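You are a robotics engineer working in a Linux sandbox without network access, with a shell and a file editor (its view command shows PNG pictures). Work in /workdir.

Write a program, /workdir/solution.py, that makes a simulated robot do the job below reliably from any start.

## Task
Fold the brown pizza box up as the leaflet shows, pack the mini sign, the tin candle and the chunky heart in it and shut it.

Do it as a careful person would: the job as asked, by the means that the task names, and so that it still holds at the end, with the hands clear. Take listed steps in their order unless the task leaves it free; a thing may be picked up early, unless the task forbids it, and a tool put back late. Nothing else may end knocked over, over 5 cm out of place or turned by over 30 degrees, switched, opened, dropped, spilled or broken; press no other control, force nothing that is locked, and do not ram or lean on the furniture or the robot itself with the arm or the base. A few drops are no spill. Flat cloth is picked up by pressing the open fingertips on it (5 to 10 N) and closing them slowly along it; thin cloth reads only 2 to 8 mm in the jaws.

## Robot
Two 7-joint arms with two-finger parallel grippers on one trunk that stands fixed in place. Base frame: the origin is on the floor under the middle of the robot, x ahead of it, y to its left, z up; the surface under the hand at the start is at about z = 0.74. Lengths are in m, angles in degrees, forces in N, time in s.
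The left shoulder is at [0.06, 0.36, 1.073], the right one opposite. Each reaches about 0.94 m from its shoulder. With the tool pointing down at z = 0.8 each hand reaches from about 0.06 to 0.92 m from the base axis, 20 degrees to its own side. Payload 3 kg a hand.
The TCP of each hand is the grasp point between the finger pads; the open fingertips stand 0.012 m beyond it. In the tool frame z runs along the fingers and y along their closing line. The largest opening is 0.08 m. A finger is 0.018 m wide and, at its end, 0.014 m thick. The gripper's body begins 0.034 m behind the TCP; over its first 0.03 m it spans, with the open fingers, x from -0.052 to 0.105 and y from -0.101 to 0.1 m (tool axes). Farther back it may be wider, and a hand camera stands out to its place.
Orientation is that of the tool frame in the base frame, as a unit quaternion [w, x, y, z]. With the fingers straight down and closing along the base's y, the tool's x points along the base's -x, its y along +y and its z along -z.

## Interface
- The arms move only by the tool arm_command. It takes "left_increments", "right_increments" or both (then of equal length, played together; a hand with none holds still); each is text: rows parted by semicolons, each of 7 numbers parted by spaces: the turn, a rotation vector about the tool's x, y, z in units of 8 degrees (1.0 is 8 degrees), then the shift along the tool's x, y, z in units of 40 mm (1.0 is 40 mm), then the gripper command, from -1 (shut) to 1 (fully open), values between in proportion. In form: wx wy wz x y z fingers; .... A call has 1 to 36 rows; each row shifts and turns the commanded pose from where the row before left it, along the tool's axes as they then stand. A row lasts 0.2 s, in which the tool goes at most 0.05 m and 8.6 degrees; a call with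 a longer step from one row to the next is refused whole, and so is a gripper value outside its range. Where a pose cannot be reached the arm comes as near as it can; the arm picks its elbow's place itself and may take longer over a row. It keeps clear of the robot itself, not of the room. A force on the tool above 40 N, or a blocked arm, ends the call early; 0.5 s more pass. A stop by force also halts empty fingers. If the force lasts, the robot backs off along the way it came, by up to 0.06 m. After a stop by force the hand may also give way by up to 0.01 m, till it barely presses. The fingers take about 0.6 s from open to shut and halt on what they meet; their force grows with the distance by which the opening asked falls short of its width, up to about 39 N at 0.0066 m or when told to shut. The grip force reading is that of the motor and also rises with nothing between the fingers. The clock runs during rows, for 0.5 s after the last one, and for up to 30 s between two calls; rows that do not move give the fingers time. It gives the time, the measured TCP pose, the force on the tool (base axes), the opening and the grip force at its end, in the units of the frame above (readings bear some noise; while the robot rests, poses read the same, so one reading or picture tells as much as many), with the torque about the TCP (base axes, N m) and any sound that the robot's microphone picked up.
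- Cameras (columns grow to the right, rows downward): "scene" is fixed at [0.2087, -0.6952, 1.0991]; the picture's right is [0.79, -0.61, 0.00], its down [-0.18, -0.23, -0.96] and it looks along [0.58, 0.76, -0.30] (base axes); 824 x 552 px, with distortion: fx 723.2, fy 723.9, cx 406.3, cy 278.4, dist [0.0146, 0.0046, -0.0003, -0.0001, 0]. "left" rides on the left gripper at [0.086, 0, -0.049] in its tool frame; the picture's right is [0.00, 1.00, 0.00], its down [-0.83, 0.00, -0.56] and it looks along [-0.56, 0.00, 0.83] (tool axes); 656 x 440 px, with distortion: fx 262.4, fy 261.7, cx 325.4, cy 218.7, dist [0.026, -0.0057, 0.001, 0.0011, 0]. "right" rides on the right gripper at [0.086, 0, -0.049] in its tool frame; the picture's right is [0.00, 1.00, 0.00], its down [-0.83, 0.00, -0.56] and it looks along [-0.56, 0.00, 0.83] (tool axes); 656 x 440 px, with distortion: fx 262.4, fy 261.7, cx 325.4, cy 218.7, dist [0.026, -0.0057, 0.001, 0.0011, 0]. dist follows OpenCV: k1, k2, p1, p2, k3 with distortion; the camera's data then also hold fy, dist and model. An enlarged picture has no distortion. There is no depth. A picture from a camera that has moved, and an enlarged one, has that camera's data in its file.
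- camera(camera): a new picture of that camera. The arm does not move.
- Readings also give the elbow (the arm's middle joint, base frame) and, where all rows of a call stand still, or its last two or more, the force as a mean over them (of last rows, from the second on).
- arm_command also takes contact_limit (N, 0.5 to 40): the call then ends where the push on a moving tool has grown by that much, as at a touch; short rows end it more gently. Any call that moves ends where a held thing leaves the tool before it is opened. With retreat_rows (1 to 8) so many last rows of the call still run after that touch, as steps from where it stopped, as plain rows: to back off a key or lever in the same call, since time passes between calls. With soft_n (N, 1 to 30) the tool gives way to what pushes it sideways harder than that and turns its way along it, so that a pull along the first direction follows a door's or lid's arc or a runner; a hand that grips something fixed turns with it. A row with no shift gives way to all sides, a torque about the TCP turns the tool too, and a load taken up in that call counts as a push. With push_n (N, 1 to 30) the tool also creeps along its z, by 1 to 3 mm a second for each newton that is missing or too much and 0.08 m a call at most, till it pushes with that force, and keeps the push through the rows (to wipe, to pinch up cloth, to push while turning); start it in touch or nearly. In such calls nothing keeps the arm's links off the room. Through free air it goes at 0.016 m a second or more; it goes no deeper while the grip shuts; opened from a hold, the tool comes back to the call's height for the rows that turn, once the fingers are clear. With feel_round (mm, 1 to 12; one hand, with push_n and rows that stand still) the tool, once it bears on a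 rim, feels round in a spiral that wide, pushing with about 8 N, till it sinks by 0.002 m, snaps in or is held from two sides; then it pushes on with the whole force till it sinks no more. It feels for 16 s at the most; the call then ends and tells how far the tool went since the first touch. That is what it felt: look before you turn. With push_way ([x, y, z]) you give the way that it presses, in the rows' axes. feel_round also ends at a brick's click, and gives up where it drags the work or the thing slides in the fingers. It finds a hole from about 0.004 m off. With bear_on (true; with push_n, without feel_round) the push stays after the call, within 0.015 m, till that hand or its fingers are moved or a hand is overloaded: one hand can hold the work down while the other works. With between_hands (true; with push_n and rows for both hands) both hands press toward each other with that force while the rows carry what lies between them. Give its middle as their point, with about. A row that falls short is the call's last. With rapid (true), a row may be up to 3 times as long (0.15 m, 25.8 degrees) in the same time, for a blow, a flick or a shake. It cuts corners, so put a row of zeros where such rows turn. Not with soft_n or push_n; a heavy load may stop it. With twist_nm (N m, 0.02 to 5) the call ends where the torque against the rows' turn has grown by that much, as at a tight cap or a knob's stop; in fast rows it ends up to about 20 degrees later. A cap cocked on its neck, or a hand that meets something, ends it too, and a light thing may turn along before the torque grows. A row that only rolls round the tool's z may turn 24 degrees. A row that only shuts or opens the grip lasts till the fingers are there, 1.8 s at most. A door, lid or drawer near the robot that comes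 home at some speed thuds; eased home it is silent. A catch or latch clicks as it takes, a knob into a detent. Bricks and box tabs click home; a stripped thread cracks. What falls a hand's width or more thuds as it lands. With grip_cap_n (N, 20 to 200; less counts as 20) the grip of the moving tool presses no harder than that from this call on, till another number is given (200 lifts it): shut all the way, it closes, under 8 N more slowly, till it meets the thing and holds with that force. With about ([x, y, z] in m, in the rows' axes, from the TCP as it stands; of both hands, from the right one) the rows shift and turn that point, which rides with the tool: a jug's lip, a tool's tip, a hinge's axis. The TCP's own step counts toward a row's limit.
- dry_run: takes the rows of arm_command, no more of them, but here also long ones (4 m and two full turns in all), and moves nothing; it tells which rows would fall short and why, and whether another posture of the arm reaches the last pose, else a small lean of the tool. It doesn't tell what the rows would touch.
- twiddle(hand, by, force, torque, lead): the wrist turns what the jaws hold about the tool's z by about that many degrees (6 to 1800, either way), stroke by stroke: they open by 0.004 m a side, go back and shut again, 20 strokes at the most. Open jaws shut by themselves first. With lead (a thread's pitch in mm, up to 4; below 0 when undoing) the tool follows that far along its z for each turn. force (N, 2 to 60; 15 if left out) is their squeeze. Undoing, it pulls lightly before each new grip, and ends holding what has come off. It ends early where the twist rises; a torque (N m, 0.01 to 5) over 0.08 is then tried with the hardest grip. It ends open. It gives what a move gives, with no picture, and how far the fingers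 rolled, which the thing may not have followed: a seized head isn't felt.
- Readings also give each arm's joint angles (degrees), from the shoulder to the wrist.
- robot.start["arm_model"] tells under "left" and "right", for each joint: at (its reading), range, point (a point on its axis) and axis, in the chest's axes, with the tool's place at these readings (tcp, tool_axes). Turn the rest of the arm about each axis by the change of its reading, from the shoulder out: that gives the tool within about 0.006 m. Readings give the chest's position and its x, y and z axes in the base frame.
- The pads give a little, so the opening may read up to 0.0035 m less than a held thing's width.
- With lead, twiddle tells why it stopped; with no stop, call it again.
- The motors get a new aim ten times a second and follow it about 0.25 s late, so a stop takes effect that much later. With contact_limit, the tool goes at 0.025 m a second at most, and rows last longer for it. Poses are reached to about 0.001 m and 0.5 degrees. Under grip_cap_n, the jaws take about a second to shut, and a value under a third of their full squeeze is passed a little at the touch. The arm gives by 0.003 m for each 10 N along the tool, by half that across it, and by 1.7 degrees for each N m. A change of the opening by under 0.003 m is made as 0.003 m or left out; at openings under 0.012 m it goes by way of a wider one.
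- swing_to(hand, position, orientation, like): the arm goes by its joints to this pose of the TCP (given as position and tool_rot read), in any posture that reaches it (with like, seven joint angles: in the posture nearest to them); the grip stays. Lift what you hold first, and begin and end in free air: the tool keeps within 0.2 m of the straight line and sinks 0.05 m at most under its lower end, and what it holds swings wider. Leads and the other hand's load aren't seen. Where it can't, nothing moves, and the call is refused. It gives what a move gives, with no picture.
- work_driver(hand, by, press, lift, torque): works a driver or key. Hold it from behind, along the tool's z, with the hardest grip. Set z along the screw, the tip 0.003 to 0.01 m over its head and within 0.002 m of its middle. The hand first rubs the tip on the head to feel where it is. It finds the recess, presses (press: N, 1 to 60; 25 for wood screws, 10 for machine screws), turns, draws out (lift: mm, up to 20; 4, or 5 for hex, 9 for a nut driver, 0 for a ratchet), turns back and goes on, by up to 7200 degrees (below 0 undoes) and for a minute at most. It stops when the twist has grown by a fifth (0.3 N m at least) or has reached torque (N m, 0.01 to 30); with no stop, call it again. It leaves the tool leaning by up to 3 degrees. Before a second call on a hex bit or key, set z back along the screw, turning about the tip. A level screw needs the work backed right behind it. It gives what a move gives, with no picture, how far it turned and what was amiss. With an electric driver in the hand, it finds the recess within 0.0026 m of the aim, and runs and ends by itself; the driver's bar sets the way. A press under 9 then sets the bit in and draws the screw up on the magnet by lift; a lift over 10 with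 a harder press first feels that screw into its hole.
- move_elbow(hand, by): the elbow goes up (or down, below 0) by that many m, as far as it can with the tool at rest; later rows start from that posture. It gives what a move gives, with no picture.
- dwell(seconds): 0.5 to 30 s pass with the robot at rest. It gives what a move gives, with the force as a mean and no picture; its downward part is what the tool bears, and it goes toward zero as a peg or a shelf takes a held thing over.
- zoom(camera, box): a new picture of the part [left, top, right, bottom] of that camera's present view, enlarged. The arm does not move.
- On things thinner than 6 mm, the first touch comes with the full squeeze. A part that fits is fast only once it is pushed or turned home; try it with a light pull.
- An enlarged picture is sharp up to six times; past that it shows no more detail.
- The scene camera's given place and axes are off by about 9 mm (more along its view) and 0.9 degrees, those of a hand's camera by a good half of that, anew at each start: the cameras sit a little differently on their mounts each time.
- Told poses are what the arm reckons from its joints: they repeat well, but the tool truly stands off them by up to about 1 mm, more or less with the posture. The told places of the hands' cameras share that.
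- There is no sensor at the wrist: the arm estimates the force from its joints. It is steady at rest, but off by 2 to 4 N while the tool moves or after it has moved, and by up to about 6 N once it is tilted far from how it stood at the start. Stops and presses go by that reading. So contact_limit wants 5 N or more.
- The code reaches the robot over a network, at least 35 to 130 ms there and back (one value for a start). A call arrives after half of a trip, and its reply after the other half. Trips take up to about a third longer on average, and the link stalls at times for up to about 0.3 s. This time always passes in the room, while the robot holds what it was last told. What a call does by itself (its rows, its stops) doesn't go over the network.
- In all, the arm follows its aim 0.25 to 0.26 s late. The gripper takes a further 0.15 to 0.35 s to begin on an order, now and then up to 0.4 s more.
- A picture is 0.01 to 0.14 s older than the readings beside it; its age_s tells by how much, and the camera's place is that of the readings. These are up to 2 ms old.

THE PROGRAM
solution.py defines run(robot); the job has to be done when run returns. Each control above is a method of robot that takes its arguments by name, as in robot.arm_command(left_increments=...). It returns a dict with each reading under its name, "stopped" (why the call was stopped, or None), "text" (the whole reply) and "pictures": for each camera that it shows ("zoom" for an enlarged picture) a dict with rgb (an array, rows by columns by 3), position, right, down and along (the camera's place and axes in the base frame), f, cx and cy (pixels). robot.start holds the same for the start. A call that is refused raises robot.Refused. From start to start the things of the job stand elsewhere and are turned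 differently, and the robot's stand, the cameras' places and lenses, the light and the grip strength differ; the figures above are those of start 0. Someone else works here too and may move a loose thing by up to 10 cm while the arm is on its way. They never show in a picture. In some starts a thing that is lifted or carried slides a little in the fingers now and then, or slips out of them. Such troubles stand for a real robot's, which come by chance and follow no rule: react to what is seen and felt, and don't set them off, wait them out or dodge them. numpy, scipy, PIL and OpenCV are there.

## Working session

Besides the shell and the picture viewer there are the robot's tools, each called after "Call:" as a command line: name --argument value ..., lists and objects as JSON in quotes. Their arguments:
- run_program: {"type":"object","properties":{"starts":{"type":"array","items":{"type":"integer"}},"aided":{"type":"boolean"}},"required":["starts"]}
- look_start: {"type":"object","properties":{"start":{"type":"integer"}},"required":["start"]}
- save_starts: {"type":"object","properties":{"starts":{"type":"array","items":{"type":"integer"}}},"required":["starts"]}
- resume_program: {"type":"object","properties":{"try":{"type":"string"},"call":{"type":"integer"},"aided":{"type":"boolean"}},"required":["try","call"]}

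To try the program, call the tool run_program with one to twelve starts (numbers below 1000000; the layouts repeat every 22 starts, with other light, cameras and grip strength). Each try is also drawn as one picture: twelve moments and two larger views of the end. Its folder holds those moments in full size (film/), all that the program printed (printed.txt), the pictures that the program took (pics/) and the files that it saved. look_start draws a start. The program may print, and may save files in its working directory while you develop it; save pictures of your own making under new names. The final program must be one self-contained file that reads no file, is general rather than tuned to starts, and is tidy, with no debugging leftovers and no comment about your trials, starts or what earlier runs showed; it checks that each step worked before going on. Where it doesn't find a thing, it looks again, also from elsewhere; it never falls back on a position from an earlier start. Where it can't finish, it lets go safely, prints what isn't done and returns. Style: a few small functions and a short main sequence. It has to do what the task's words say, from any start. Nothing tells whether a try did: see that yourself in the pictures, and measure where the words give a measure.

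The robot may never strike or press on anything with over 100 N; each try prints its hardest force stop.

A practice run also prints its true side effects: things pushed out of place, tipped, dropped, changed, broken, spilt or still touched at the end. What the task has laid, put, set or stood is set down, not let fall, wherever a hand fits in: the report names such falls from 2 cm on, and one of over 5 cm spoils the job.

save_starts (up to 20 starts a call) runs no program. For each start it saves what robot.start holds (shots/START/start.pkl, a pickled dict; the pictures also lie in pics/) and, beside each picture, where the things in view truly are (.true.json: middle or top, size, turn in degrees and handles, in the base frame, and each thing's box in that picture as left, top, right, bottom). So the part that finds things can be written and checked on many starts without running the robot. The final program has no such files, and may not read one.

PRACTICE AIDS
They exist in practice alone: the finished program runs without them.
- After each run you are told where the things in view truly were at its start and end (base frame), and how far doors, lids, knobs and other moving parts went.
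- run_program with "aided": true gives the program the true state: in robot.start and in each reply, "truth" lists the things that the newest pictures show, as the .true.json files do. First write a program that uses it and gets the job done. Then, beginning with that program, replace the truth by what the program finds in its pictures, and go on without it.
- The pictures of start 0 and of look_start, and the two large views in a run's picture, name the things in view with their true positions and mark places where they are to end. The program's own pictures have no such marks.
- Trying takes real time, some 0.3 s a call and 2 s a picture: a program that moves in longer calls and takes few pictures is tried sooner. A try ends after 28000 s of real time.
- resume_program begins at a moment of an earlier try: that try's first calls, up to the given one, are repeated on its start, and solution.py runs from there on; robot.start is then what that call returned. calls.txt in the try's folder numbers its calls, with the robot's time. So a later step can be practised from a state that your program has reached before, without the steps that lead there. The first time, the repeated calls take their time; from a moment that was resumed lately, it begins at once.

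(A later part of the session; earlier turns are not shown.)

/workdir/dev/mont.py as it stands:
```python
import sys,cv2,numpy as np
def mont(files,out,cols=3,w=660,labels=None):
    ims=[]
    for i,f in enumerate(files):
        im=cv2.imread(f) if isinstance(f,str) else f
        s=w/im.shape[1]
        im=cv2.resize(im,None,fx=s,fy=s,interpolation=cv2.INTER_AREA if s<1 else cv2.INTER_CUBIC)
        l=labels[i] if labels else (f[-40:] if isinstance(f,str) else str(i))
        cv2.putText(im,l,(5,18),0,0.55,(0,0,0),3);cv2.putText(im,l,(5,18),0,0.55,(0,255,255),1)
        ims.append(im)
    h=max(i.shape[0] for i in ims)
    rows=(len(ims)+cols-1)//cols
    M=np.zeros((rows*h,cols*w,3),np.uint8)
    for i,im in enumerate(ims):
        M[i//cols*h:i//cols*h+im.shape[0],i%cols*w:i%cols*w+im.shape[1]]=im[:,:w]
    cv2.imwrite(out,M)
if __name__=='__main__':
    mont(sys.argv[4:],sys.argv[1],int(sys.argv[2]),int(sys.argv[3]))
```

Call:
run_program --starts '[4,1,3,11,12,15]' --aided true

```text
start 4: the program ran to its end; ended at 879 s after 371 calls; force stops 1, the hardest at 40 N; side effects: none; picture: runs/134_start4/film.png
truly, at the start (base frame, m): brown pizza box middle [0.723, -0.142, 0.741], turned -175.0 degrees; mini sign middle [0.576, -0.48, 0.751], turned -153.0 degrees; brown pizza box inside top [0.723, -0.144, 0.743], turned -175.0 degrees; tin candle middle [0.553, -0.352, 0.756], turned 82.0 degrees; chunky heart middle [0.829, 0.226, 0.75], turned -1.0 degrees; brown pizza box right back ear middle [0.622, -0.266, 0.741], turned to 0.0 degrees (shut 90.0, open 0.0); brown pizza box right lid wing middle [0.641, -0.379, 0.741], turned to 0.0 degrees (shut 90.0, open 0.0); brown pizza box right side middle [0.613, -0.151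, 0.741], turned to 0.0 degrees (shut 90.0, open 0.0); brown pizza box back wall middle [0.732, -0.258, 0.741], turned to -0.0 degrees (shut 90.0, open 0.0); brown pizza box inner wall middle [0.709, 0.027, 0.741], turned to 0.0 degrees (shut 90.0, open 0.0); brown pizza box right front ear middle [0.603, -0.034, 0.741], turned to -0.0 degrees (shut 90.0, open 0.0); brown pizza box wall top middle [0.711, 0.0, 0.741], turned to -0.0 degrees (shut 90.0, open 0.0); brown pizza box lid middle [0.741, -0.368, 0.741], turned to 0.0 degrees (shut 90.0, open 0.0); brown pizza box front wall middle [0.713, -0.027, 0.741], turned to -0.0 degrees (shut 90.0, open 0.0); brown pizza box lid flap middle [0.75, -0.473, 0.741], turned to 0.0 degrees (shut 90.0, open 0.0); brown pizza box left front ear middle [0.823, -0.016, 0.741], turned to -0.0 degrees (shut 90.0, open 0.0)
truly, at the end (base frame, m): brown pizza box middle [0.588, 0.01, 0.741], turned 121.0 degrees; brown pizza box inside top [0.586, 0.01, 0.743], turned 121.0 degrees; brown pizza box lid middle [0.584, 0.008, 0.786], turned to 91.7 degrees (shut 90.0, open 0.0); brown pizza box wall top middle [0.664, 0.055, 0.79], turned to 84.8 degrees (shut 90.0, open 0.0); brown pizza box right lid wing middle [0.544, 0.081, 0.767], turned to 87.7 degrees (shut 90.0, open 0.0); brown pizza box right side middle [0.543, 0.085, 0.766], turned to 89.4 degrees (shut 90.0, open 0.0); brown pizza box left lid wing middle [0.628, -0.062, 0.767], turned to 87.7 degrees (shut 90.0, open 0.0); brown pizza box left side middle [0.632, -0.064, 0.766], turned to 89.4 degrees (shut 90.0, open 0.0); brown pizza box inner wall middle [0.66, 0.053, 0.766], turned to 94.3 degrees (shut 90.0, open 0.0); brown pizza box lid flap middle [0.656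, 0.051, 0.763], turned to 94.3 degrees (shut 90.0, open 0.0); brown pizza box front wall middle [0.667, 0.057, 0.766], turned to 89.4 degrees (shut 90.0, open 0.0); brown pizza box right back ear middle [0.481, 0.017, 0.766], turned to 90.0 degrees (shut 90.0, open 0.0); brown pizza box back wall middle [0.509, -0.036, 0.766], turned to 90.5 degrees (shut 90.0, open 0.0); box leaflet middle [0.964, -0.154, 0.873], turned -88.0 degrees
truly, parts that move: brown pizza box right back ear turns from 90 (shut) to 0 (open) degrees: 0 at the start, -75.8 to 90 on the way, 90 at the end; brown pizza box right lid wing turns from 90 (shut) to 0 (open) degrees: 0 at the start, 0 to 98.4 on the way, 87.7 at the end; brown pizza box right side turns from 90 (shut) to 0 (open) degrees: 0 at the start, -0.5 to 160.2 on the way, 89.4 at the end; brown pizza box back wall turns from 90 (shut) to 0 (open) degrees: -0 at the start, -0.3 to 90.5 on the way, 90.5 at the end; brown pizza box inner wall turns from 90 (shut) to 0 (open) degrees: 0 at the start, 0 to 115.1 on the way, 94.3 at the end; brown pizza box right front ear turns from 90 (shut) to 0 (open) degrees: -0 at the start, -75.8 to 100.1 on the way, 89.6 at the end; brown pizza box wall top turns from 90 (shut) to 0 (open) degrees: -0 at the start, -0 to 88.8 on the way, 84.8 at the end; brown pizza box lid turns from 90 (shut) to 0 (open) degrees: 0 at the start, -1.2 to 91.7 on the way, 91.7 at the end

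start 1: the program ran to its end; ended at 865 s after 371 calls; force stops 0; side effects: none; picture: runs/134_start1/film.png
truly, at the start (base frame, m): brown pizza box middle [0.655, 0.013, 0.741], turned 151.0 degrees; mini sign middle [0.562, -0.413, 0.751], turned 77.0 degrees; brown pizza box inside top [0.655, 0.011, 0.743], turned 151.0 degrees; tin candle middle [0.686, -0.428, 0.756], turned 11.0 degrees; chunky heart middle [0.795, 0.261, 0.75], turned -158.0 degrees; brown pizza box front wall middle [0.712, 0.113, 0.741], turned to -0.0 degrees (shut 90.0, open 0.0); brown pizza box wall top middle [0.726, 0.137, 0.741], turned to -0.0 degrees (shut 90.0, open 0.0); brown pizza box inner wall middle [0.739, 0.161, 0.741], turned to 0.0 degrees (shut 90.0, open 0.0); brown pizza box right front ear middle [0.617, 0.169, 0.741], turned to -0.0 degrees (shut 90.0, open 0.0); brown pizza box lid flap middle [0.492, -0.277, 0.741], turned to 0.0 degrees (shut 90.0, open 0.0); brown pizza box right side middle [0.559, 0.067, 0.741], turned to 0.0 degrees (shut 90.0, open 0.0); brown pizza box left front ear middle [0.809, 0.06, 0.741], turned to -0.0 degrees (shut 90.0, open 0.0); brown pizza box left lid wing middle [0.63, -0.237, 0.741], turned to 0.0 degrees (shut 90.0, open 0.0); brown pizza box left side middle [0.752, -0.042, 0.741], turned to 0.0 degrees (shut 90.0, open 0.0); brown pizza box lid middle [0.544, -0.184, 0.741], turned to -0.0 degrees (shut 90.0, open 0.0); brown pizza box back wall middle [0.598, -0.088, 0.741], turned to -0.0 degrees (shut 90.0, open 0.0)
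truly, at the end (base frame, m): brown pizza box middle [0.586, 0.011, 0.741], turned 120.0 degrees; brown pizza box lid middle [0.582, 0.009, 0.786], turned to 91.7 degrees (shut 90.0, open 0.0); brown pizza box wall top middle [0.663, 0.055, 0.79], turned to 85.8 degrees (shut 90.0, open 0.0); brown pizza box right lid wing middle [0.543, 0.081, 0.767], turned to 87.7 degrees (shut 90.0, open 0.0); brown pizza box right side middle [0.542, 0.086, 0.766], turned to 89.4 degrees (shut 90.0, open 0.0); brown pizza box left lid wing middle [0.626, -0.062, 0.767], turned to 87.7 degrees (shut 90.0, open 0.0); brown pizza box left side middle [0.629, -0.064, 0.766], turned to 89.4 degrees (shut 90.0, open 0.0); brown pizza box inner wall middle [0.659, 0.053, 0.766], turned to 93.3 degrees (shut 90.0, open 0.0); brown pizza box lid flap middle [0.655, 0.051, 0.763], turned to 94.4 degrees (shut 90.0, open 0.0); brown pizza box front wall middle [0.665, 0.057, 0.766], turned to 89.4 degrees (shut 90.0, open 0.0); brown pizza box left back ear middle [0.54, -0.085, 0.766], turned to 90.0 degrees (shut 90.0, open 0.0); brown pizza box back wall middle [0.507, -0.035, 0.766], turned to 90.5 degrees (shut 90.0, open 0.0); box leaflet middle [0.993, -0.02, 0.873], turned -80.0 degrees
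truly, parts that move: brown pizza box front wall turns from 90 (shut) to 0 (open) degrees: -0 at the start, -0 to 91.3 on the way, 89.4 at the end; brown pizza box wall top turns from 90 (shut) to 0 (open) degrees: -0 at the start, -0 to 89.6 on the way, 85.8 at the end; brown pizza box inner wall turns from 90 (shut) to 0 (open) degrees: 0 at the start, 0 to 112.4 on the way, 93.3 at the end; brown pizza box right front ear turns from 90 (shut) to 0 (open) degrees: -0 at the start, -75.4 to 99.3 on the way, 89.6 at the end; brown pizza box lid flap turns from 90 (shut) to 0 (open) degrees: 0 at the start, 0 to 172 on the way, 94.4 at the end; brown pizza box right side turns from 90 (shut) to 0 (open) degrees: 0 at the start, -0.2 to 160.1 on the way, 89.4 at the end; brown pizza box left front ear turns from 90 (shut) to 0 (open) degrees: -0 at the start, -76.6 to 97.3 on the way, 89.6 at the end; brown pizza box left lid wing turns from 90 (shut) to 0 (open) degrees: 0 at the start, 0 to 101.3 on the way, 87.7 at the end

start 3: the program ran to its end; ended at 747 s after 317 calls; force stops 1, the hardest at 40 N; side effects: none; picture: runs/134_start3/film.png
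truly, at the start (base frame, m): brown pizza box middle [0.686, 0.124, 0.741], turned -177.0 degrees; mini sign middle [0.883, -0.27, 0.751], turned 90.0 degrees; brown pizza box inside top [0.686, 0.123, 0.743], turned -177.0 degrees; tin candle middle [0.52, -0.265, 0.756], turned -45.0 degrees; chunky heart middle [0.555, 0.321, 0.75], turned -93.0 degrees; brown pizza box lid flap middle [0.705, -0.207, 0.741], turned to 0.0 degrees (shut 90.0, open 0.0); brown pizza box right lid wing middle [0.598, -0.111, 0.741], turned to 0.0 degrees (shut 90.0, open 0.0); brown pizza box right front ear middle [0.569, 0.235, 0.741], turned to -0.0 degrees (shut 90.0, open 0.0); brown pizza box right side middle [0.575, 0.118, 0.741], turned to 0.0 degrees (shut 90.0, open 0.0); brown pizza box lid middle [0.699, -0.102, 0.741], turned to 0.0 degrees (shut 90.0, open 0.0); brown pizza box front wall middle [0.679, 0.24, 0.741], turned to -0.0 degrees (shut 90.0, open 0.0); brown pizza box wall top middle [0.677, 0.267, 0.741], turned to -0.0 degrees (shut 90.0, open 0.0); brown pizza box inner wall middle [0.676, 0.294, 0.741], turned to 0.0 degrees (shut 90.0, open 0.0); brown pizza box right back ear middle [0.582, 0.003, 0.741], turned to 0.0 degrees (shut 90.0, open 0.0); tea towel middle [0.608, -0.557, 0.757], its own corners [[0.734, -0.555, 0.742], [0.639, -0.547, 0.741], [0.485, -0.625, 0.741], [0.557, -0.515, 0.755]], 19% lying open; brown pizza box left lid wing middle [0.8, -0.099, 0.741], turned to 0.0 degrees (shut 90.0, open 0.0)
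truly, at the end (base frame, m): brown pizza box middle [0.535, -0.031, 0.741], turned 121.0 degrees; mini sign middle [0.883, -0.27, 0.751], turned 90.0 degrees; brown pizza box inside top [0.533, -0.032, 0.743], turned 121.0 degrees; tin candle middle [0.522, -0.359, 0.756], turned -45.0 degrees; chunky heart middle [0.631, 0.366, 0.75], turned -93.0 degrees; tea towel middle [0.608, -0.557, 0.757], its own corners [[0.734, -0.555, 0.742], [0.639, -0.547, 0.741], [0.485, -0.625, 0.741], [0.557, -0.515, 0.755]], 19% lying open; brown pizza box left lid wing middle [0.433, -0.199, 0.851], turned to 52.7 degrees (shut 90.0, open 0.0); brown pizza box left side middle [0.579, -0.106, 0.766], turned to 89.1 degrees (shut 90.0, open 0.0); brown pizza box left back ear middle [0.488, -0.128, 0.766], turned to 86.4 degrees (shut 90.0, open 0.0); brown pizza box lid flap middle [0.344, -0.143, 0.923], turned to 78.5 degrees (shut 90.0, open 0.0); brown pizza box lid middle [0.377, -0.123, 0.839], turned to 15.6 degrees (shut 90.0, open 0.0); brown pizza box back wall middle [0.439, -0.087, 0.756], turned to 37.1 degrees (shut 90.0, open 0.0); brown pizza box wall top middle [0.611, 0.014, 0.79], turned to 83.6 degrees (shut 90.0, open 0.0); brown pizza box right front ear middle [0.581, 0.064, 0.766], turned to 89.6 degrees (shut 90.0, open 0.0)
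truly, parts that move: brown pizza box lid flap turns from 90 (shut) to 0 (open) degrees: 0 at the start, 0 to 172 on the way, 78.5 at the end; brown pizza box right lid wing turns from 90 (shut) to 0 (open) degrees: 0 at the start, 0 to 95.1 on the way, 49.5 at the end; brown pizza box right front ear turns from 90 (shut) to 0 (open) degrees: -0 at the start, -76.7 to 98.7 on the way, 89.6 at the end; brown pizza box right side turns from 90 (shut) to 0 (open) degrees: 0 at the start, 0 to 160.5 on the way, 89.1 at the end; brown pizza box lid turns from 90 (shut) to 0 (open) degrees: 0 at the start, -1.3 to 26.8 on the way, 15.6 at the end; brown pizza box front wall turns from 90 (shut) to 0 (open) degrees: -0 at the start, -0.1 to 91.6 on the way, 89.4 at the end; brown pizza box wall top turns from 90 (shut) to 0 (open) degrees: -0 at the start, -0 to 89 on the way, 83.6 at the end; brown pizza box inner wall turns from 90 (shut) to 0 (open) degrees: 0 at the start, 0 to 119.2 on the way, 95.5 at the end
Not done: pack the items, shut the lid (the mini sign is out of reach).

start 11: the program ran to its end; ended at 1012 s after 448 calls; force stops 0; side effects: none; picture: runs/134_start11/film.png
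truly, at the start (base frame, m): brown pizza box middle [0.666, 0.022, 0.741], turned -157.0 degrees; mini sign middle [0.59, -0.268, 0.751], turned -66.0 degrees; brown pizza box inside top [0.666, 0.021, 0.743], turned -157.0 degrees; tin candle middle [0.913, -0.368, 0.756], turned -59.0 degrees; chunky heart middle [0.661, 0.318, 0.75], turned 42.0 degrees; brown pizza box left front ear middle [0.721, 0.174, 0.741], turned to -0.0 degrees (shut 90.0, open 0.0); brown pizza box inner wall middle [0.599, 0.179, 0.741], turned to 0.0 degrees (shut 90.0, open 0.0); brown pizza box wall top middle [0.609, 0.154, 0.741], turned to -0.0 degrees (shut 90.0, open 0.0); brown pizza box front wall middle [0.62, 0.129, 0.741], turned to -0.0 degrees (shut 90.0, open 0.0); brown pizza box left side middle [0.767, 0.066, 0.741], turned to 0.0 degrees (shut 90.0, open 0.0); brown pizza box right front ear middle [0.518, 0.087, 0.741], turned to -0.0 degrees (shut 90.0, open 0.0); brown pizza box right side middle [0.564, -0.021, 0.741], turned to 0.0 degrees (shut 90.0, open 0.0); brown pizza box right lid wing middle [0.663, -0.228, 0.741], turned to 0.0 degrees (shut 90.0, open 0.0); brown pizza box left back ear middle [0.813, -0.04, 0.741], turned to 0.0 degrees (shut 90.0, open 0.0); brown pizza box back wall middle [0.711, -0.084, 0.741], turned to -0.0 degrees (shut 90.0, open 0.0); brown pizza box right back ear middle [0.609, -0.127, 0.741], turned to 0.0 degrees (shut 90.0, open 0.0)
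truly, at the end (base frame, m): brown pizza box middle [0.587, 0.008, 0.741], turned 122.0 degrees; brown pizza box inside top [0.585, 0.007, 0.743], turned 122.0 degrees; brown pizza box lid middle [0.583, 0.005, 0.786], turned to 91.7 degrees (shut 90.0, open 0.0); brown pizza box wall top middle [0.662, 0.054, 0.79], turned to 86.7 degrees (shut 90.0, open 0.0); brown pizza box right lid wing middle [0.542, 0.077, 0.767], turned to 87.7 degrees (shut 90.0, open 0.0); brown pizza box right side middle [0.541, 0.081, 0.766], turned to 89.4 degrees (shut 90.0, open 0.0); brown pizza box left lid wing middle [0.629, -0.064, 0.767], turned to 87.7 degrees (shut 90.0, open 0.0); brown pizza box left side middle [0.632, -0.066, 0.766], turned to 89.4 degrees (shut 90.0, open 0.0); brown pizza box inner wall middle [0.659, 0.052, 0.766], turned to 92.4 degrees (shut 90.0, open 0.0); brown pizza box lid flap middle [0.654, 0.049, 0.763], turned to 94.5 degrees (shut 90.0, open 0.0); brown pizza box front wall middle [0.665, 0.056, 0.766], turned to 89.4 degrees (shut 90.0, open 0.0); brown pizza box right back ear middle [0.48, 0.012, 0.766], turned to 90.0 degrees (shut 90.0, open 0.0); brown pizza box left back ear middle [0.543, -0.09, 0.766], turned to 90.0 degrees (shut 90.0, open 0.0); brown pizza box back wall middle [0.509, -0.04, 0.766], turned to 90.5 degrees (shut 90.0, open 0.0); box leaflet middle [1.005, 0.026, 0.873], turned -87.0 degrees
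truly, parts that move: brown pizza box left front ear turns from 90 (shut) to 0 (open) degrees: -0 at the start, -75.6 to 97 on the way, 89.6 at the end; brown pizza box inner wall turns from 90 (shut) to 0 (open) degrees: 0 at the start, 0 to 109.7 on the way, 92.4 at the end; brown pizza box wall top turns from 90 (shut) to 0 (open) degrees: -0 at the start, -0 to 89.5 on the way, 86.7 at the end; brown pizza box front wall turns from 90 (shut) to 0 (open) degrees: -0 at the start, -0.1 to 91.2 on the way, 89.4 at the end; brown pizza box left side turns from 90 (shut) to 0 (open) degrees: 0 at the start, 0 to 160.1 on the way, 89.4 at the end; brown pizza box right front ear turns from 90 (shut) to 0 (open) degrees: -0 at the start, -74.5 to 100.6 on the way, 89.6 at the end; brown pizza box right side turns from 90 (shut) to 0 (open) degrees: 0 at the start, 0 to 159.8 on the way, 89.4 at the end; brown pizza box right lid wing turns from 90 (shut) to 0 (open) degrees: 0 at the start, 0 to 92.8 on the way, 87.7 at the end

start 12: the program ran to its end; ended at 916 s after 388 calls; force stops 0; side effects: none; picture: runs/134_start12/film.png
truly, at the start (base frame, m): brown pizza box middle [0.659, -0.011, 0.741], turned -162.0 degrees; mini sign middle [0.594, -0.384, 0.751], turned 166.0 degrees; brown pizza box inside top [0.659, -0.013, 0.743], turned -162.0 degrees; tin candle middle [0.584, -0.283, 0.756], turned 114.0 degrees; chunky heart middle [0.773, 0.315, 0.75], turned 115.0 degrees; brown pizza box wall top middle [0.615, 0.125, 0.741], turned to -0.0 degrees (shut 90.0, open 0.0); brown pizza box front wall middle [0.623, 0.099, 0.741], turned to -0.0 degrees (shut 90.0, open 0.0); brown pizza box inner wall middle [0.607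, 0.151, 0.741], turned to 0.0 degrees (shut 90.0, open 0.0); brown pizza box right front ear middle [0.518, 0.067, 0.741], turned to -0.0 degrees (shut 90.0, open 0.0); brown pizza box right lid wing middle [0.632, -0.261, 0.741], turned to 0.0 degrees (shut 90.0, open 0.0); brown pizza box left front ear middle [0.728, 0.134, 0.741], turned to -0.0 degrees (shut 90.0, open 0.0); brown pizza box right back ear middle [0.588, -0.155, 0.741], turned to 0.0 degrees (shut 90.0, open 0.0); brown pizza box right side middle [0.553, -0.045, 0.741], turned to 0.0 degrees (shut 90.0, open 0.0); brown pizza box left side middle [0.764, 0.022, 0.741], turned to 0.0 degrees (shut 90.0, open 0.0); brown pizza box lid middle [0.727, -0.227, 0.741], turned to 0.0 degrees (shut 90.0, open 0.0); brown pizza box lid flap middle [0.759, -0.328, 0.741], turned to 0.0 degrees (shut 90.0, open 0.0)
truly, at the end (base frame, m): brown pizza box middle [0.586, 0.009, 0.741], turned 121.0 degrees; brown pizza box inside top [0.585, 0.008, 0.743], turned 121.0 degrees; brown pizza box lid middle [0.583, 0.007, 0.786], turned to 91.7 degrees (shut 90.0, open 0.0); brown pizza box wall top middle [0.663, 0.054, 0.79], turned to 82.7 degrees (shut 90.0, open 0.0); brown pizza box right lid wing middle [0.542, 0.079, 0.767], turned to 87.7 degrees (shut 90.0, open 0.0); brown pizza box right side middle [0.542, 0.084, 0.766], turned to 89.4 degrees (shut 90.0, open 0.0); brown pizza box right front ear middle [0.633, 0.104, 0.766], turned to 89.6 degrees (shut 90.0, open 0.0); brown pizza box left lid wing middle [0.627, -0.063, 0.767], turned to 87.7 degrees (shut 90.0, open 0.0); brown pizza box left side middle [0.631, -0.066, 0.766], turned to 89.4 degrees (shut 90.0, open 0.0); brown pizza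 box inner wall middle [0.659, 0.052, 0.767], turned to 96.4 degrees (shut 90.0, open 0.0); brown pizza box lid flap middle [0.655, 0.05, 0.763], turned to 94.4 degrees (shut 90.0, open 0.0); brown pizza box front wall middle [0.665, 0.056, 0.766], turned to 89.4 degrees (shut 90.0, open 0.0); brown pizza box right back ear middle [0.48, 0.015, 0.766], turned to 90.0 degrees (shut 90.0, open 0.0); brown pizza box back wall middle [0.508, -0.038, 0.766], turned to 90.5 degrees (shut 90.0, open 0.0); box leaflet middle [0.988, -0.123, 0.873], turned -89.0 degrees
truly, parts that move: brown pizza box wall top turns from 90 (shut) to 0 (open) degrees: -0 at the start, -0 to 88.6 on the way, 82.7 at the end; brown pizza box front wall turns from 90 (shut) to 0 (open) degrees: -0 at the start, -0 to 91.7 on the way, 89.4 at the end; brown pizza box inner wall turns from 90 (shut) to 0 (open) degrees: 0 at the start, 0 to 119.1 on the way, 96.4 at the end; brown pizza box right front ear turns from 90 (shut) to 0 (open) degrees: -0 at the start, -75.4 to 98.7 on the way, 89.6 at the end; brown pizza box right lid wing turns from 90 (shut) to 0 (open) degrees: 0 at the start, 0 to 96 on the way, 87.7 at the end; brown pizza box left front ear turns from 90 (shut) to 0 (open) degrees: -0 at the start, -76.1 to 100.4 on the way, 89.6 at the end; brown pizza box right back ear turns from 90 (shut) to 0 (open) degrees: 0 at the start, -75.4 to 90 on the way, 90 at the end; brown pizza box right side turns from 90 (shut) to 0 (open) degrees: 0 at the start, -0.6 to 160.1 on the way, 89.4 at the end

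start 15: the program ran to its end; ended at 911 s after 392 calls; force stops 0; side effects: none; picture: runs/134_start15/film.png
truly, at the start (base frame, m): brown pizza box middle [0.679, 0.094, 0.741], turned 175.0 degrees; mini sign middle [0.866, -0.297, 0.751], turned 38.0 degrees; brown pizza box inside top [0.679, 0.093, 0.743], turned 175.0 degrees; tin candle middle [0.505, -0.264, 0.756], turned 85.0 degrees; chunky heart middle [0.629, 0.358, 0.75], turned 23.0 degrees; brown pizza box lid flap middle [0.648, -0.237, 0.741], turned to 0.0 degrees (shut 90.0, open 0.0); brown pizza box lid middle [0.658, -0.131, 0.741], turned to 0.0 degrees (shut 90.0, open 0.0); brown pizza box right lid wing middle [0.557, -0.125, 0.741], turned to 0.0 degrees (shut 90.0, open 0.0); brown pizza box left lid wing middle [0.758, -0.144, 0.741], turned to 0.0 degrees (shut 90.0, open 0.0); brown pizza box front wall middle [0.69, 0.21, 0.741], turned to -0.0 degrees (shut 90.0, open 0.0); brown pizza box wall top middle [0.693, 0.237, 0.741], turned to -0.0 degrees (shut 90.0, open 0.0); brown pizza box right front ear middle [0.58, 0.221, 0.741], turned to -0.0 degrees (shut 90.0, open 0.0); brown pizza box inner wall middle [0.695, 0.264, 0.741], turned to 0.0 degrees (shut 90.0, open 0.0); brown pizza box right side middle [0.569, 0.105, 0.741], turned to 0.0 degrees (shut 90.0, open 0.0); brown pizza box back wall middle [0.668, -0.021, 0.741], turned to -0.0 degrees (shut 90.0, open 0.0); brown pizza box left front ear middle [0.8, 0.201, 0.741], turned to -0.0 degrees (shut 90.0, open 0.0)
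truly, at the end (base frame, m): brown pizza box middle [0.536, -0.028, 0.741], turned 121.0 degrees; brown pizza box lid middle [0.532, -0.03, 0.786], turned to 91.7 degrees (shut 90.0, open 0.0); brown pizza box wall top middle [0.612, 0.018, 0.79], turned to 83.9 degrees (shut 90.0, open 0.0); brown pizza box right lid wing middle [0.492, 0.042, 0.767], turned to 87.7 degrees (shut 90.0, open 0.0); brown pizza box right side middle [0.491, 0.046, 0.766], turned to 89.4 degrees (shut 90.0, open 0.0); brown pizza box left lid wing middle [0.578, -0.1, 0.767], turned to 87.7 degrees (shut 90.0, open 0.0); brown pizza box left side middle [0.581, -0.102, 0.766], turned to 89.4 degrees (shut 90.0, open 0.0); brown pizza box inner wall middle [0.609, 0.016, 0.767], turned to 95.2 degrees (shut 90.0, open 0.0); brown pizza box lid flap middle [0.604, 0.013, 0.763], turned to 94.5 degrees (shut 90.0, open 0.0); brown pizza box front wall middle [0.615, 0.02, 0.766], turned to 89.4 degrees (shut 90.0, open 0.0); brown pizza box back wall middle [0.458, -0.075, 0.766], turned to 90.5 degrees (shut 90.0, open 0.0); box leaflet middle [0.924, -0.012, 0.873], turned -97.0 degrees; tea towel middle [0.608, -0.557, 0.757], its own corners [[0.734, -0.555, 0.742], [0.639, -0.547, 0.741], [0.485, -0.625, 0.741], [0.557, -0.516, 0.755]], 19% lying open
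truly, parts that move: brown pizza box lid flap turns from 90 (shut) to 0 (open) degrees: 0 at the start, 0 to 172 on the way, 94.5 at the end; brown pizza box lid turns from 90 (shut) to 0 (open) degrees: 0 at the start, -0.9 to 91.7 on the way, 91.7 at the end; brown pizza box right lid wing turns from 90 (shut) to 0 (open) degrees: 0 at the start, 0 to 94.5 on the way, 87.7 at the end; brown pizza box left lid wing turns from 90 (shut) to 0 (open) degrees: 0 at the start, 0 to 103.9 on the way, 87.7 at the end; brown pizza box front wall turns from 90 (shut) to 0 (open) degrees: -0 at the start, -0 to 92.3 on the way, 89.4 at the end; brown pizza box wall top turns from 90 (shut) to 0 (open) degrees: -0 at the start, -0 to 88.8 on the way, 83.9 at the end; brown pizza box right front ear turns from 90 (shut) to 0 (open) degrees: -0 at the start, -73.7 to 101.4 on the way, 89.6 at the end; brown pizza box inner wall turns from 90 (shut) to 0 (open) degrees: 0 at the start, 0 to 121.4 on the way, 95.2 at the end
```

```bash
cd /workdir && python3 dev/sm.py 134; tail -20 runs/134_start3/log.txt; ls runs/134_start3 | head -80
```

```text
134_start1 {8 heart left h 204 0 0 0 r26} low0.0 d@23 su@34 ffs@45 bbb fns@77 ffe@92 cf@108 bbb rf@137 fbe@161 ffw@178 bb fnw@201 ff@215 bb ll@238 rb@253 st@266 {282 sign right h 256 0 0 0 r23} low-0.1 {301 candle right h 240 0 0 0 r223} low0.3 {320 heart left h 177 0 0 0 r43} low-0.2 tw@338 ANG@353:fw=40(87) pl@353 | END  lid=89(92) bw=89() fw=87(88) nw=89(88) 
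134_start11 {8 sign right h 292 0 0 0 r219} low0.1 {25 heart left h 42 0 0 0 r162} low-0.6 d@40 su@51 ffs@61 bbb fns@93 ffe@108 cf@124 bbb rf@153 ANG@178:iw=0(91) fbe@178 ffw@194 bbb fnw@224 ff@238 bb ll@261 rb@276 st@289 {305 sign right h 294 0 0 0 r155} low-0.1 {324 candle right h 210 -24 0 0 r120} low1.3 {344 candle right h 240 0 0 0 r157} {354 candle right h 240 0 0 0 r157} {359 candle right h 210 -24 0 0 r87} low0.2 {379 candle right h 240 0 0 0 r118} low-0.3 {398 heart left h 44 0 0 0 r103} low0.7 tw@415 ANG@430:fw=39(87) pl@430 | END  lid=87(92) bw=90() fw=87(88) nw=88(88) 
134_start12 {8 candle right h 240 0 0 0 r41} low-0.1 {25 heart left h 117 0 0 0 r212} low0.0 d@40 su@51 ffs@61 bb fns@86 ffe@101 cf@117 bbb rf@146 fbe@172 ffw@188 bbb fnw@218 ff@232 bb ll@255 rb@270 st@284 {300 sign right h 166 0 0 0 r79} low-0.3 {319 candle right h 240 0 0 0 r127} low-1.6 {338 heart left h 117 0 0 0 r158} low0.1 tw@355 ANG@370:fw=41(87) pl@370 | END  lid=91(92) bw=88() fw=87(88) nw=81(88) 
134_start15 {8 candle right h 240 0 0 0 r216} low0.0 d@23 su@34 ffs@45 bb fns@70 ffe@85 cf@101 bbb rf@130 ANG@156:wt=2(87) ANG@156:iw=71(92) fbe@156 ffw@172 bbb fnw@202 ff@216 bb ll@239 rb@254 st@267 {283 sign right h 218 0 0 25 r18} low-0.9 {303 sign right h 218 0 0 0 r27} low-0.1 {322 candle right h 240 0 0 0 r74} low0.0 {341 heart left h 206 0 0 0 r179} low-0.3 tw@359 ANG@374:fw=42(87) pl@374 | END  lid=88(92) bw=90() fw=87(88) nw=89(88) 
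134_start3 {8 candle right h 240 0 0 0 r236} low-0.4 {25 heart left h 87 0 0 0 r197} low-0.3 d@40 su@51 ffs@61 bbb fns@93 ffe@108 cf@124 bbb rf@153 fbe@180 ffw@196 bb fnw@219 ff@233 [242 row 2 (right hand):  passed its limit at 40 N ] AGAIN:fold_flap@249 bb ll@272 rb@287 st@300 | END  Not done: pack the items, shut the lid (the mini sign is out of reach).
134_start4 {8 candle right h 240 0 0 0 r42} low-0.1 d@23 su@35 [40 row 13 (left hand):  passed its limit at 40 N ] ffs@45 bb fns@70 ffe@85 cf@101 bbb rf@130 fbe@155 ffw@171 bbb fnw@201 ff@215 bb ll@238 rb@253 st@266 {282 sign right h 207 0 0 0 r15} low-1.6 {301 candle right h 240 0 0 0 r146} low0.0 {320 heart left h 178 0 0 0 r88} low-0.6 tw@338 ANG@353:fw=41(87) pl@353 | END  lid=90(92) bw=88() fw=88(88) nw=88(88) 
212/498s    arc 36 [  51.3 -263.3   43.7] [4.7 0.1 0.2]
219/509s  look [549.4 102.6  -0.1] err [-0.3  0.5 -0. ] fw=51(53)
219/509s fold_near_wing
226/535s    arc 36 [ -57.4 -262.3   43. ] [-5.6 -0.8 -1.9]
233/545s  look [548.5 102.7   0.2] err [-0.1  0.3 -0.2] nw=48(50)
233/545s fold_flap
242/569s   STOP stopped in row 2 (right hand): the force on the tool passed its limit at 40 N (the readings are from after the stop); the commanded pose is now the me 
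249/578s  look [548.2 102.6   0.2] err [-0.4  0.3 -0.2] flap=3(0)
249/578s fold_flap
258/603s    bite 15 level 1.0 [39.7 25.7  0.7] [14.8 -4.2  7.3]
259/606s    arc 8 [  26.4 -355.7   20.2] [  0.6 -15.5   2.4]
264/614s    bite 15 level 0.7 [38.2 25.1  0.8] [13.1 -3.6  8.7]
265/622s    arc 36 [  24.9 -290.4    8. ] [-0.  -4.5 10.6]
272/631s  look [547.3 104.9   0.5] err [ 0.   0.7 -0.2] flap=93(95)
272/631s lift_lid
287/669s  look [547.4 102.    0.3] err [-0.2 -1.6 -0. ] bw=16() lid=-1(-1)
287/669s raise_back
300/704s  look [548.1 102.5   0.8] err [-0.6 -1.6  0.3] bw=38() lid=17(16)
300/704s slide_tray
314/738s  look [534.9 -31.7 -59.5] err [ 0.1 -1.1  0.2] 
calls.txt
film
film.png
log.txt
look_108.pkl
look_124.pkl
look_153.pkl
look_180.pkl
look_196.pkl
look_219.pkl
look_233.pkl
look_249.pkl
look_272.pkl
look_287.pkl
look_300.pkl
look_314.pkl
look_51.pkl
look_61.pkl
look_93.pkl
pics
printed.txt
solution.py
state_108.pkl
state_124.pkl
state_153.pkl
state_180.pkl
state_196.pkl
state_219.pkl
state_233.pkl
state_249.pkl
state_272.pkl
state_287.pkl
state_300.pkl
state_314.pkl
state_51.pkl
state_6.pkl
state_61.pkl
state_93.pkl
trace.pkl
```

View /workdir/runs/134_start3/film.png

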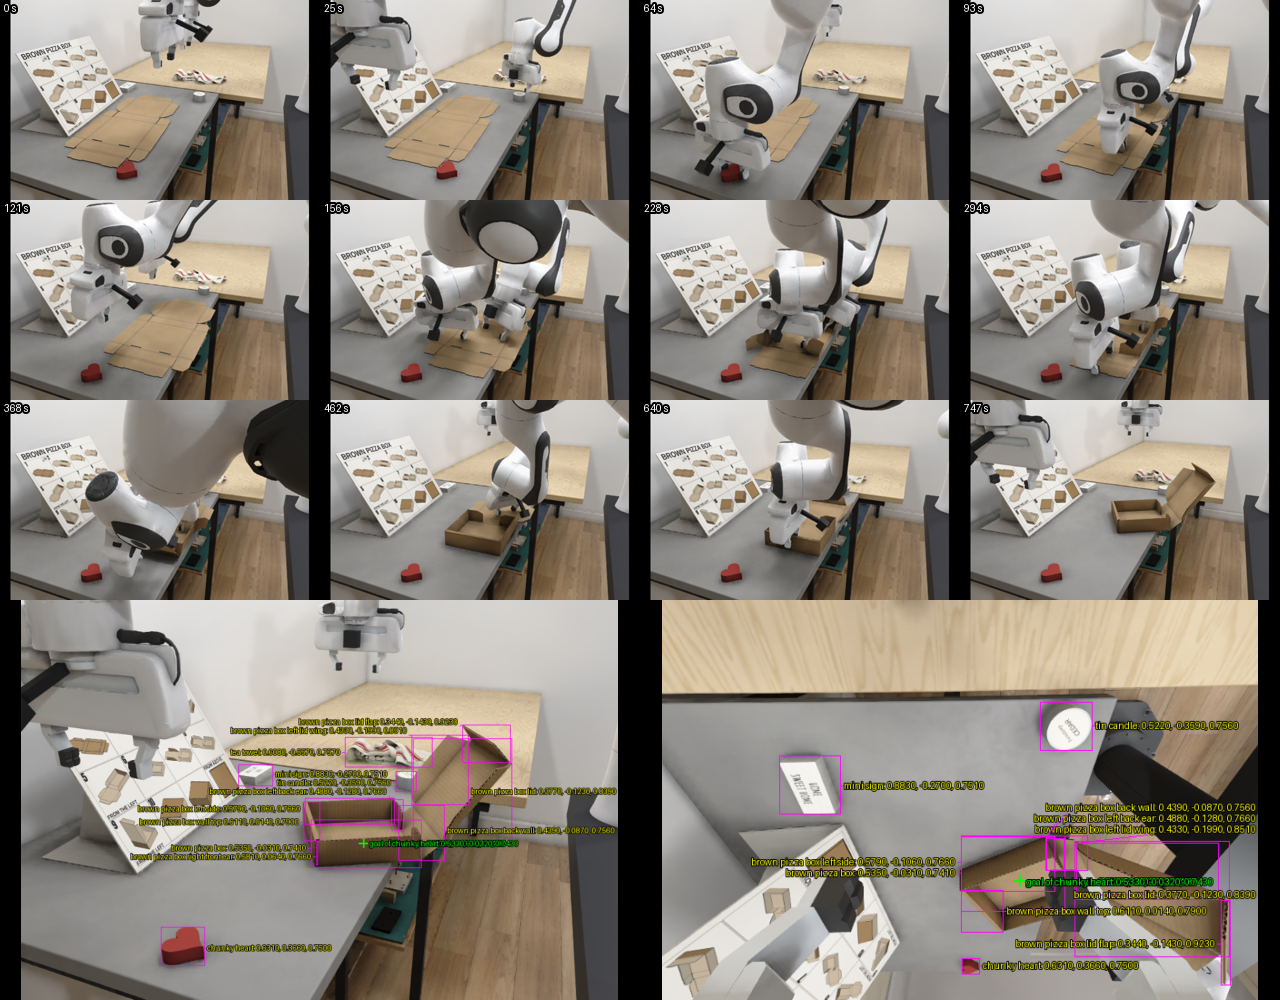

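```bash
cd /workdir && head -8 runs/134_start3/log.txt; cat dev/off2.py; tail -5 runs/134_start3/calls.txt | cut -c1-300; cat dev/tr.py; python3 dev/tr.py 134_start3 236 243; python3 dev/tr.py 134_start4 36 41
```

```text
6/5s   searched mini sign [ 880.8 -267.9   90. ] err [-2.2  2.1  0. ]
6/5s   searched tin candle [ 520.7 -262.3    0. ] err [0.7 2.7 0. ]
6/5s   searched chunky heart [555.5 320.8 267. ] err [ 0.5 -0.2  0. ]
6/5s survey [686.2 124.4   3.1] err [ 0.6  0.2 -0.3] 
6/5s  table [ 456.7 -395.   423. ] leaflet [ 860.6 -197.5] [831.4 221.5] [array([ 0.3,  0.1, -0.5,  1.4, -3.4,  2.2, -0.1]), array([ 0.1, -0.3,  0.6, -3.4, -5.1,  3.4, -0.3])]
6/5s   [ 880.8 -267.9   90. ] err [-2.2  2.1  0. ] [ 520.7 -262.3    0. ] err [0.7 2.7 0. ] [555.5 320.8 267. ] err [ 0.5 -0.2  0. ]
8/11s   grip tin candle right h 240 0 0 0 room 236
11/23s   sight tin candle True [ 519.5 -261.4    0. ] err [-0.5  3.6  0. ]
import sys, json, glob, pickle, time
for f in ('a_base', 'b_vis', 'c_job', 'd_steps', 'e_main', 'z_dbg'): exec(open(f'/workdir/dev/{f}.py').read())
sys.path.insert(0, '/workdir/dev')
from mont import mont
def make(cls, d):
    o = cls.__new__(cls); o.__dict__.update(d); return o
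def pic(path):
    d = json.load(open(path + '.json')); d['rgb'] = cv2.imread(path + '.png')[..., ::-1].copy(); return d
def load_look(path):
    L = pickle.load(open(path, 'rb'))
    views = [View({**r, 'rgb': cv2.imdecode(r['rgb'], 1)}, m) for r, m in L['views']]
    return views, make(Box, L['box']), L['creases'], make(Table, L['table']), L['truth']
def true_angles(T): return {NAMES.get(n[16:], n[16:]): t['now'] for n, t in T.items() if 'now' in t}
def draw(view, box, marks=True, mode='rgb'):
    im = np.clip(view.rgb[..., ::-1] * 130, 0, 255).astype(np.uint8).copy() if mode == 'rgb' else np.repeat(np.clip(getattr(view, mode) * 255, 0, 255).astype(np.uint8)[..., None], 3, 2)
    if box is not None:
        for face in box.faces():
            cv2.polylines(im, [np.round(view.pixel(box.panel(*face)) * 16).astype(np.int32)], True, (0, 255, 0), 1, cv2.LINE_AA, 4)
        if marks:
            for _, name, points, seen, across in edge_marks(view, box, 6):
                for p in seen: cv2.circle(im, tuple(np.round(p).astype(int)), 1, (0, 0, 255), -1)
    return im
313 738.7 s camera
314 738.8 s camera
315 744.5 s arm_command
316 745.5 s arm_command
317 746.6 s arm_command
import sys,pickle,numpy as np
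np.set_printoptions(precision=0,suppress=True,linewidth=220)
def load(run):
    f=open('/workdir/runs/%s/trace.pkl'%run,'rb'); out=[]
    while 1:
        try: out.append(pickle.load(f))
        except EOFError: return out
if __name__=='__main__':
  a,b=int(sys.argv[2]),int(sys.argv[3]); v=sys.argv[4] if len(sys.argv)>4 else ''
  for n,where,kw,r in load(sys.argv[1]):
    if a<=n<=b:
        hs=''.join(h[0] for h in ('left','right') if h+'_increments' in kw)
        print(n,' '.join(where.split()[-2:]),hs,max([len(x.split(';')) for k,x in kw.items() if 'incr' in k]+[0]),[k for k in kw if 'incr' not in k],
              *['%s %s F%s w%.0f'%(h[0].upper(),np.array(r[h+'_position'])*1000-(0,0,740),np.array(r[h+'_wrist_force']),r[h+'_width']*1000) for h in ('left','right')], (r['stopped'] or '')[:130])
        if 'j' in v: print('     ',*[np.array(r[h+'_joint angles']) for h in ('left','right')])
        if 't' in v: print(r['text'])
236 shift:237 _g:1432 l 18 ['contact_limit'] L [549. -72.  17.] F[ 2. -2. -0.] w80 R [ 660. -371.  270.] F[-0. -0. -0.] w79 stopped in row 12 (left hand): the force on the tool changed by as much as was asked; the commanded pose now lies on the row's lin
237 hold:909 _g:1432 l 4 ['bear_on', 'push_n', 'push_way'] L [549. -72.  17.] F[ 1.  1. 27.] w80 R [ 660. -370.  271.] F[-0. -0. -0.] w79 
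238 enter:259 _g:1432 r 11 [] L [549. -72.  17.] F[ 2.  0. 27.] w80 R [ 575. -262.   17.] F[ 0.  1. -0.] w0 
239 bite:951 _g:1432 r 1 [] L [549. -72.  17.] F[ 1.  1. 27.] w80 R [ 575. -262.   17.] F[ 0.  1. -0.] w0 
240 shift:237 _g:1432 r 18 ['contact_limit'] L [549. -72.  17.] F[ 1.  0. 27.] w80 R [ 575. -262.   13.] F[-1.  0.  1.] w0 stopped in row 14 (right hand): the force on the tool changed by as much as was asked; the commanded pose now lies on the row's li
241 shift:237 _g:1432 r 15 ['contact_limit'] L [549. -72.  17.] F[ 1.  1. 27.] w80 R [ 576. -262.   13.] F[-1. -0.  1.] w0 stopped in row 3 (right hand): the force on the tool changed by as much as was asked; the commanded pose now lies on the row's lin
242 bite:955 _g:1432 r 6 ['push_n', 'push_way'] L [549. -72.  17.] F[ 0. -0.  2.] w80 R [ 576. -260.   12.] F[-1.  0.  1.] w3 stopped in row 2 (right hand): the force on the tool passed its limit at 40 N (the readings are from after the stop); the commande
243 jaws:240 _g:1432 r 5 [] L [549. -72.  17.] F[ 1. -1.  1.] w80 R [ 575. -260.   13.] F[-1.  0.  1.] w28 
36 align:1275 stand_back:681 lr 6 [] L [661. 430. 272.] F[ 0. -0. -0.] w80 R [ 659. -368.  273.] F[ 2. -0.  0.] w80 
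37 stand_back:684 swing:233  0 ['hand', 'position', 'orientation', 'like'] L [660. 430. 272.] F[-0. -1. -1.] w80 R [ 660. -368.  273.] F[0. 0. 1.] w80 
38 enter:259 _g:1432 l 18 [] L [489. 261.  20.] F[ 2. -0.  1.] w0 R [ 659. -368.  273.] F[-0. -0.  0.] w80 
39 enter:259 _g:1432 r 17 [] L [489. 261.  20.] F[ 1.  0. -0.] w0 R [ 762. -129.   21.] F[-0.  0.  0.] w0 
40 align:1275 square_up:1255 lr 14 [] L [497. 264.  12.] F[-3. -2.  1.] w0 R [ 730. -143.   13.] F[1. 1. 0.] w0 stopped in row 13 (left hand): the force on the tool passed its limit at 40 N (the readings are from after the stop); the commande
41 leave:263 _g:1432 l 6 [] L [497. 264. 131.] F[ 1.  0. -1.] w0 R [ 730. -143.   13.] F[ 1.  1. -0.] w0 
```

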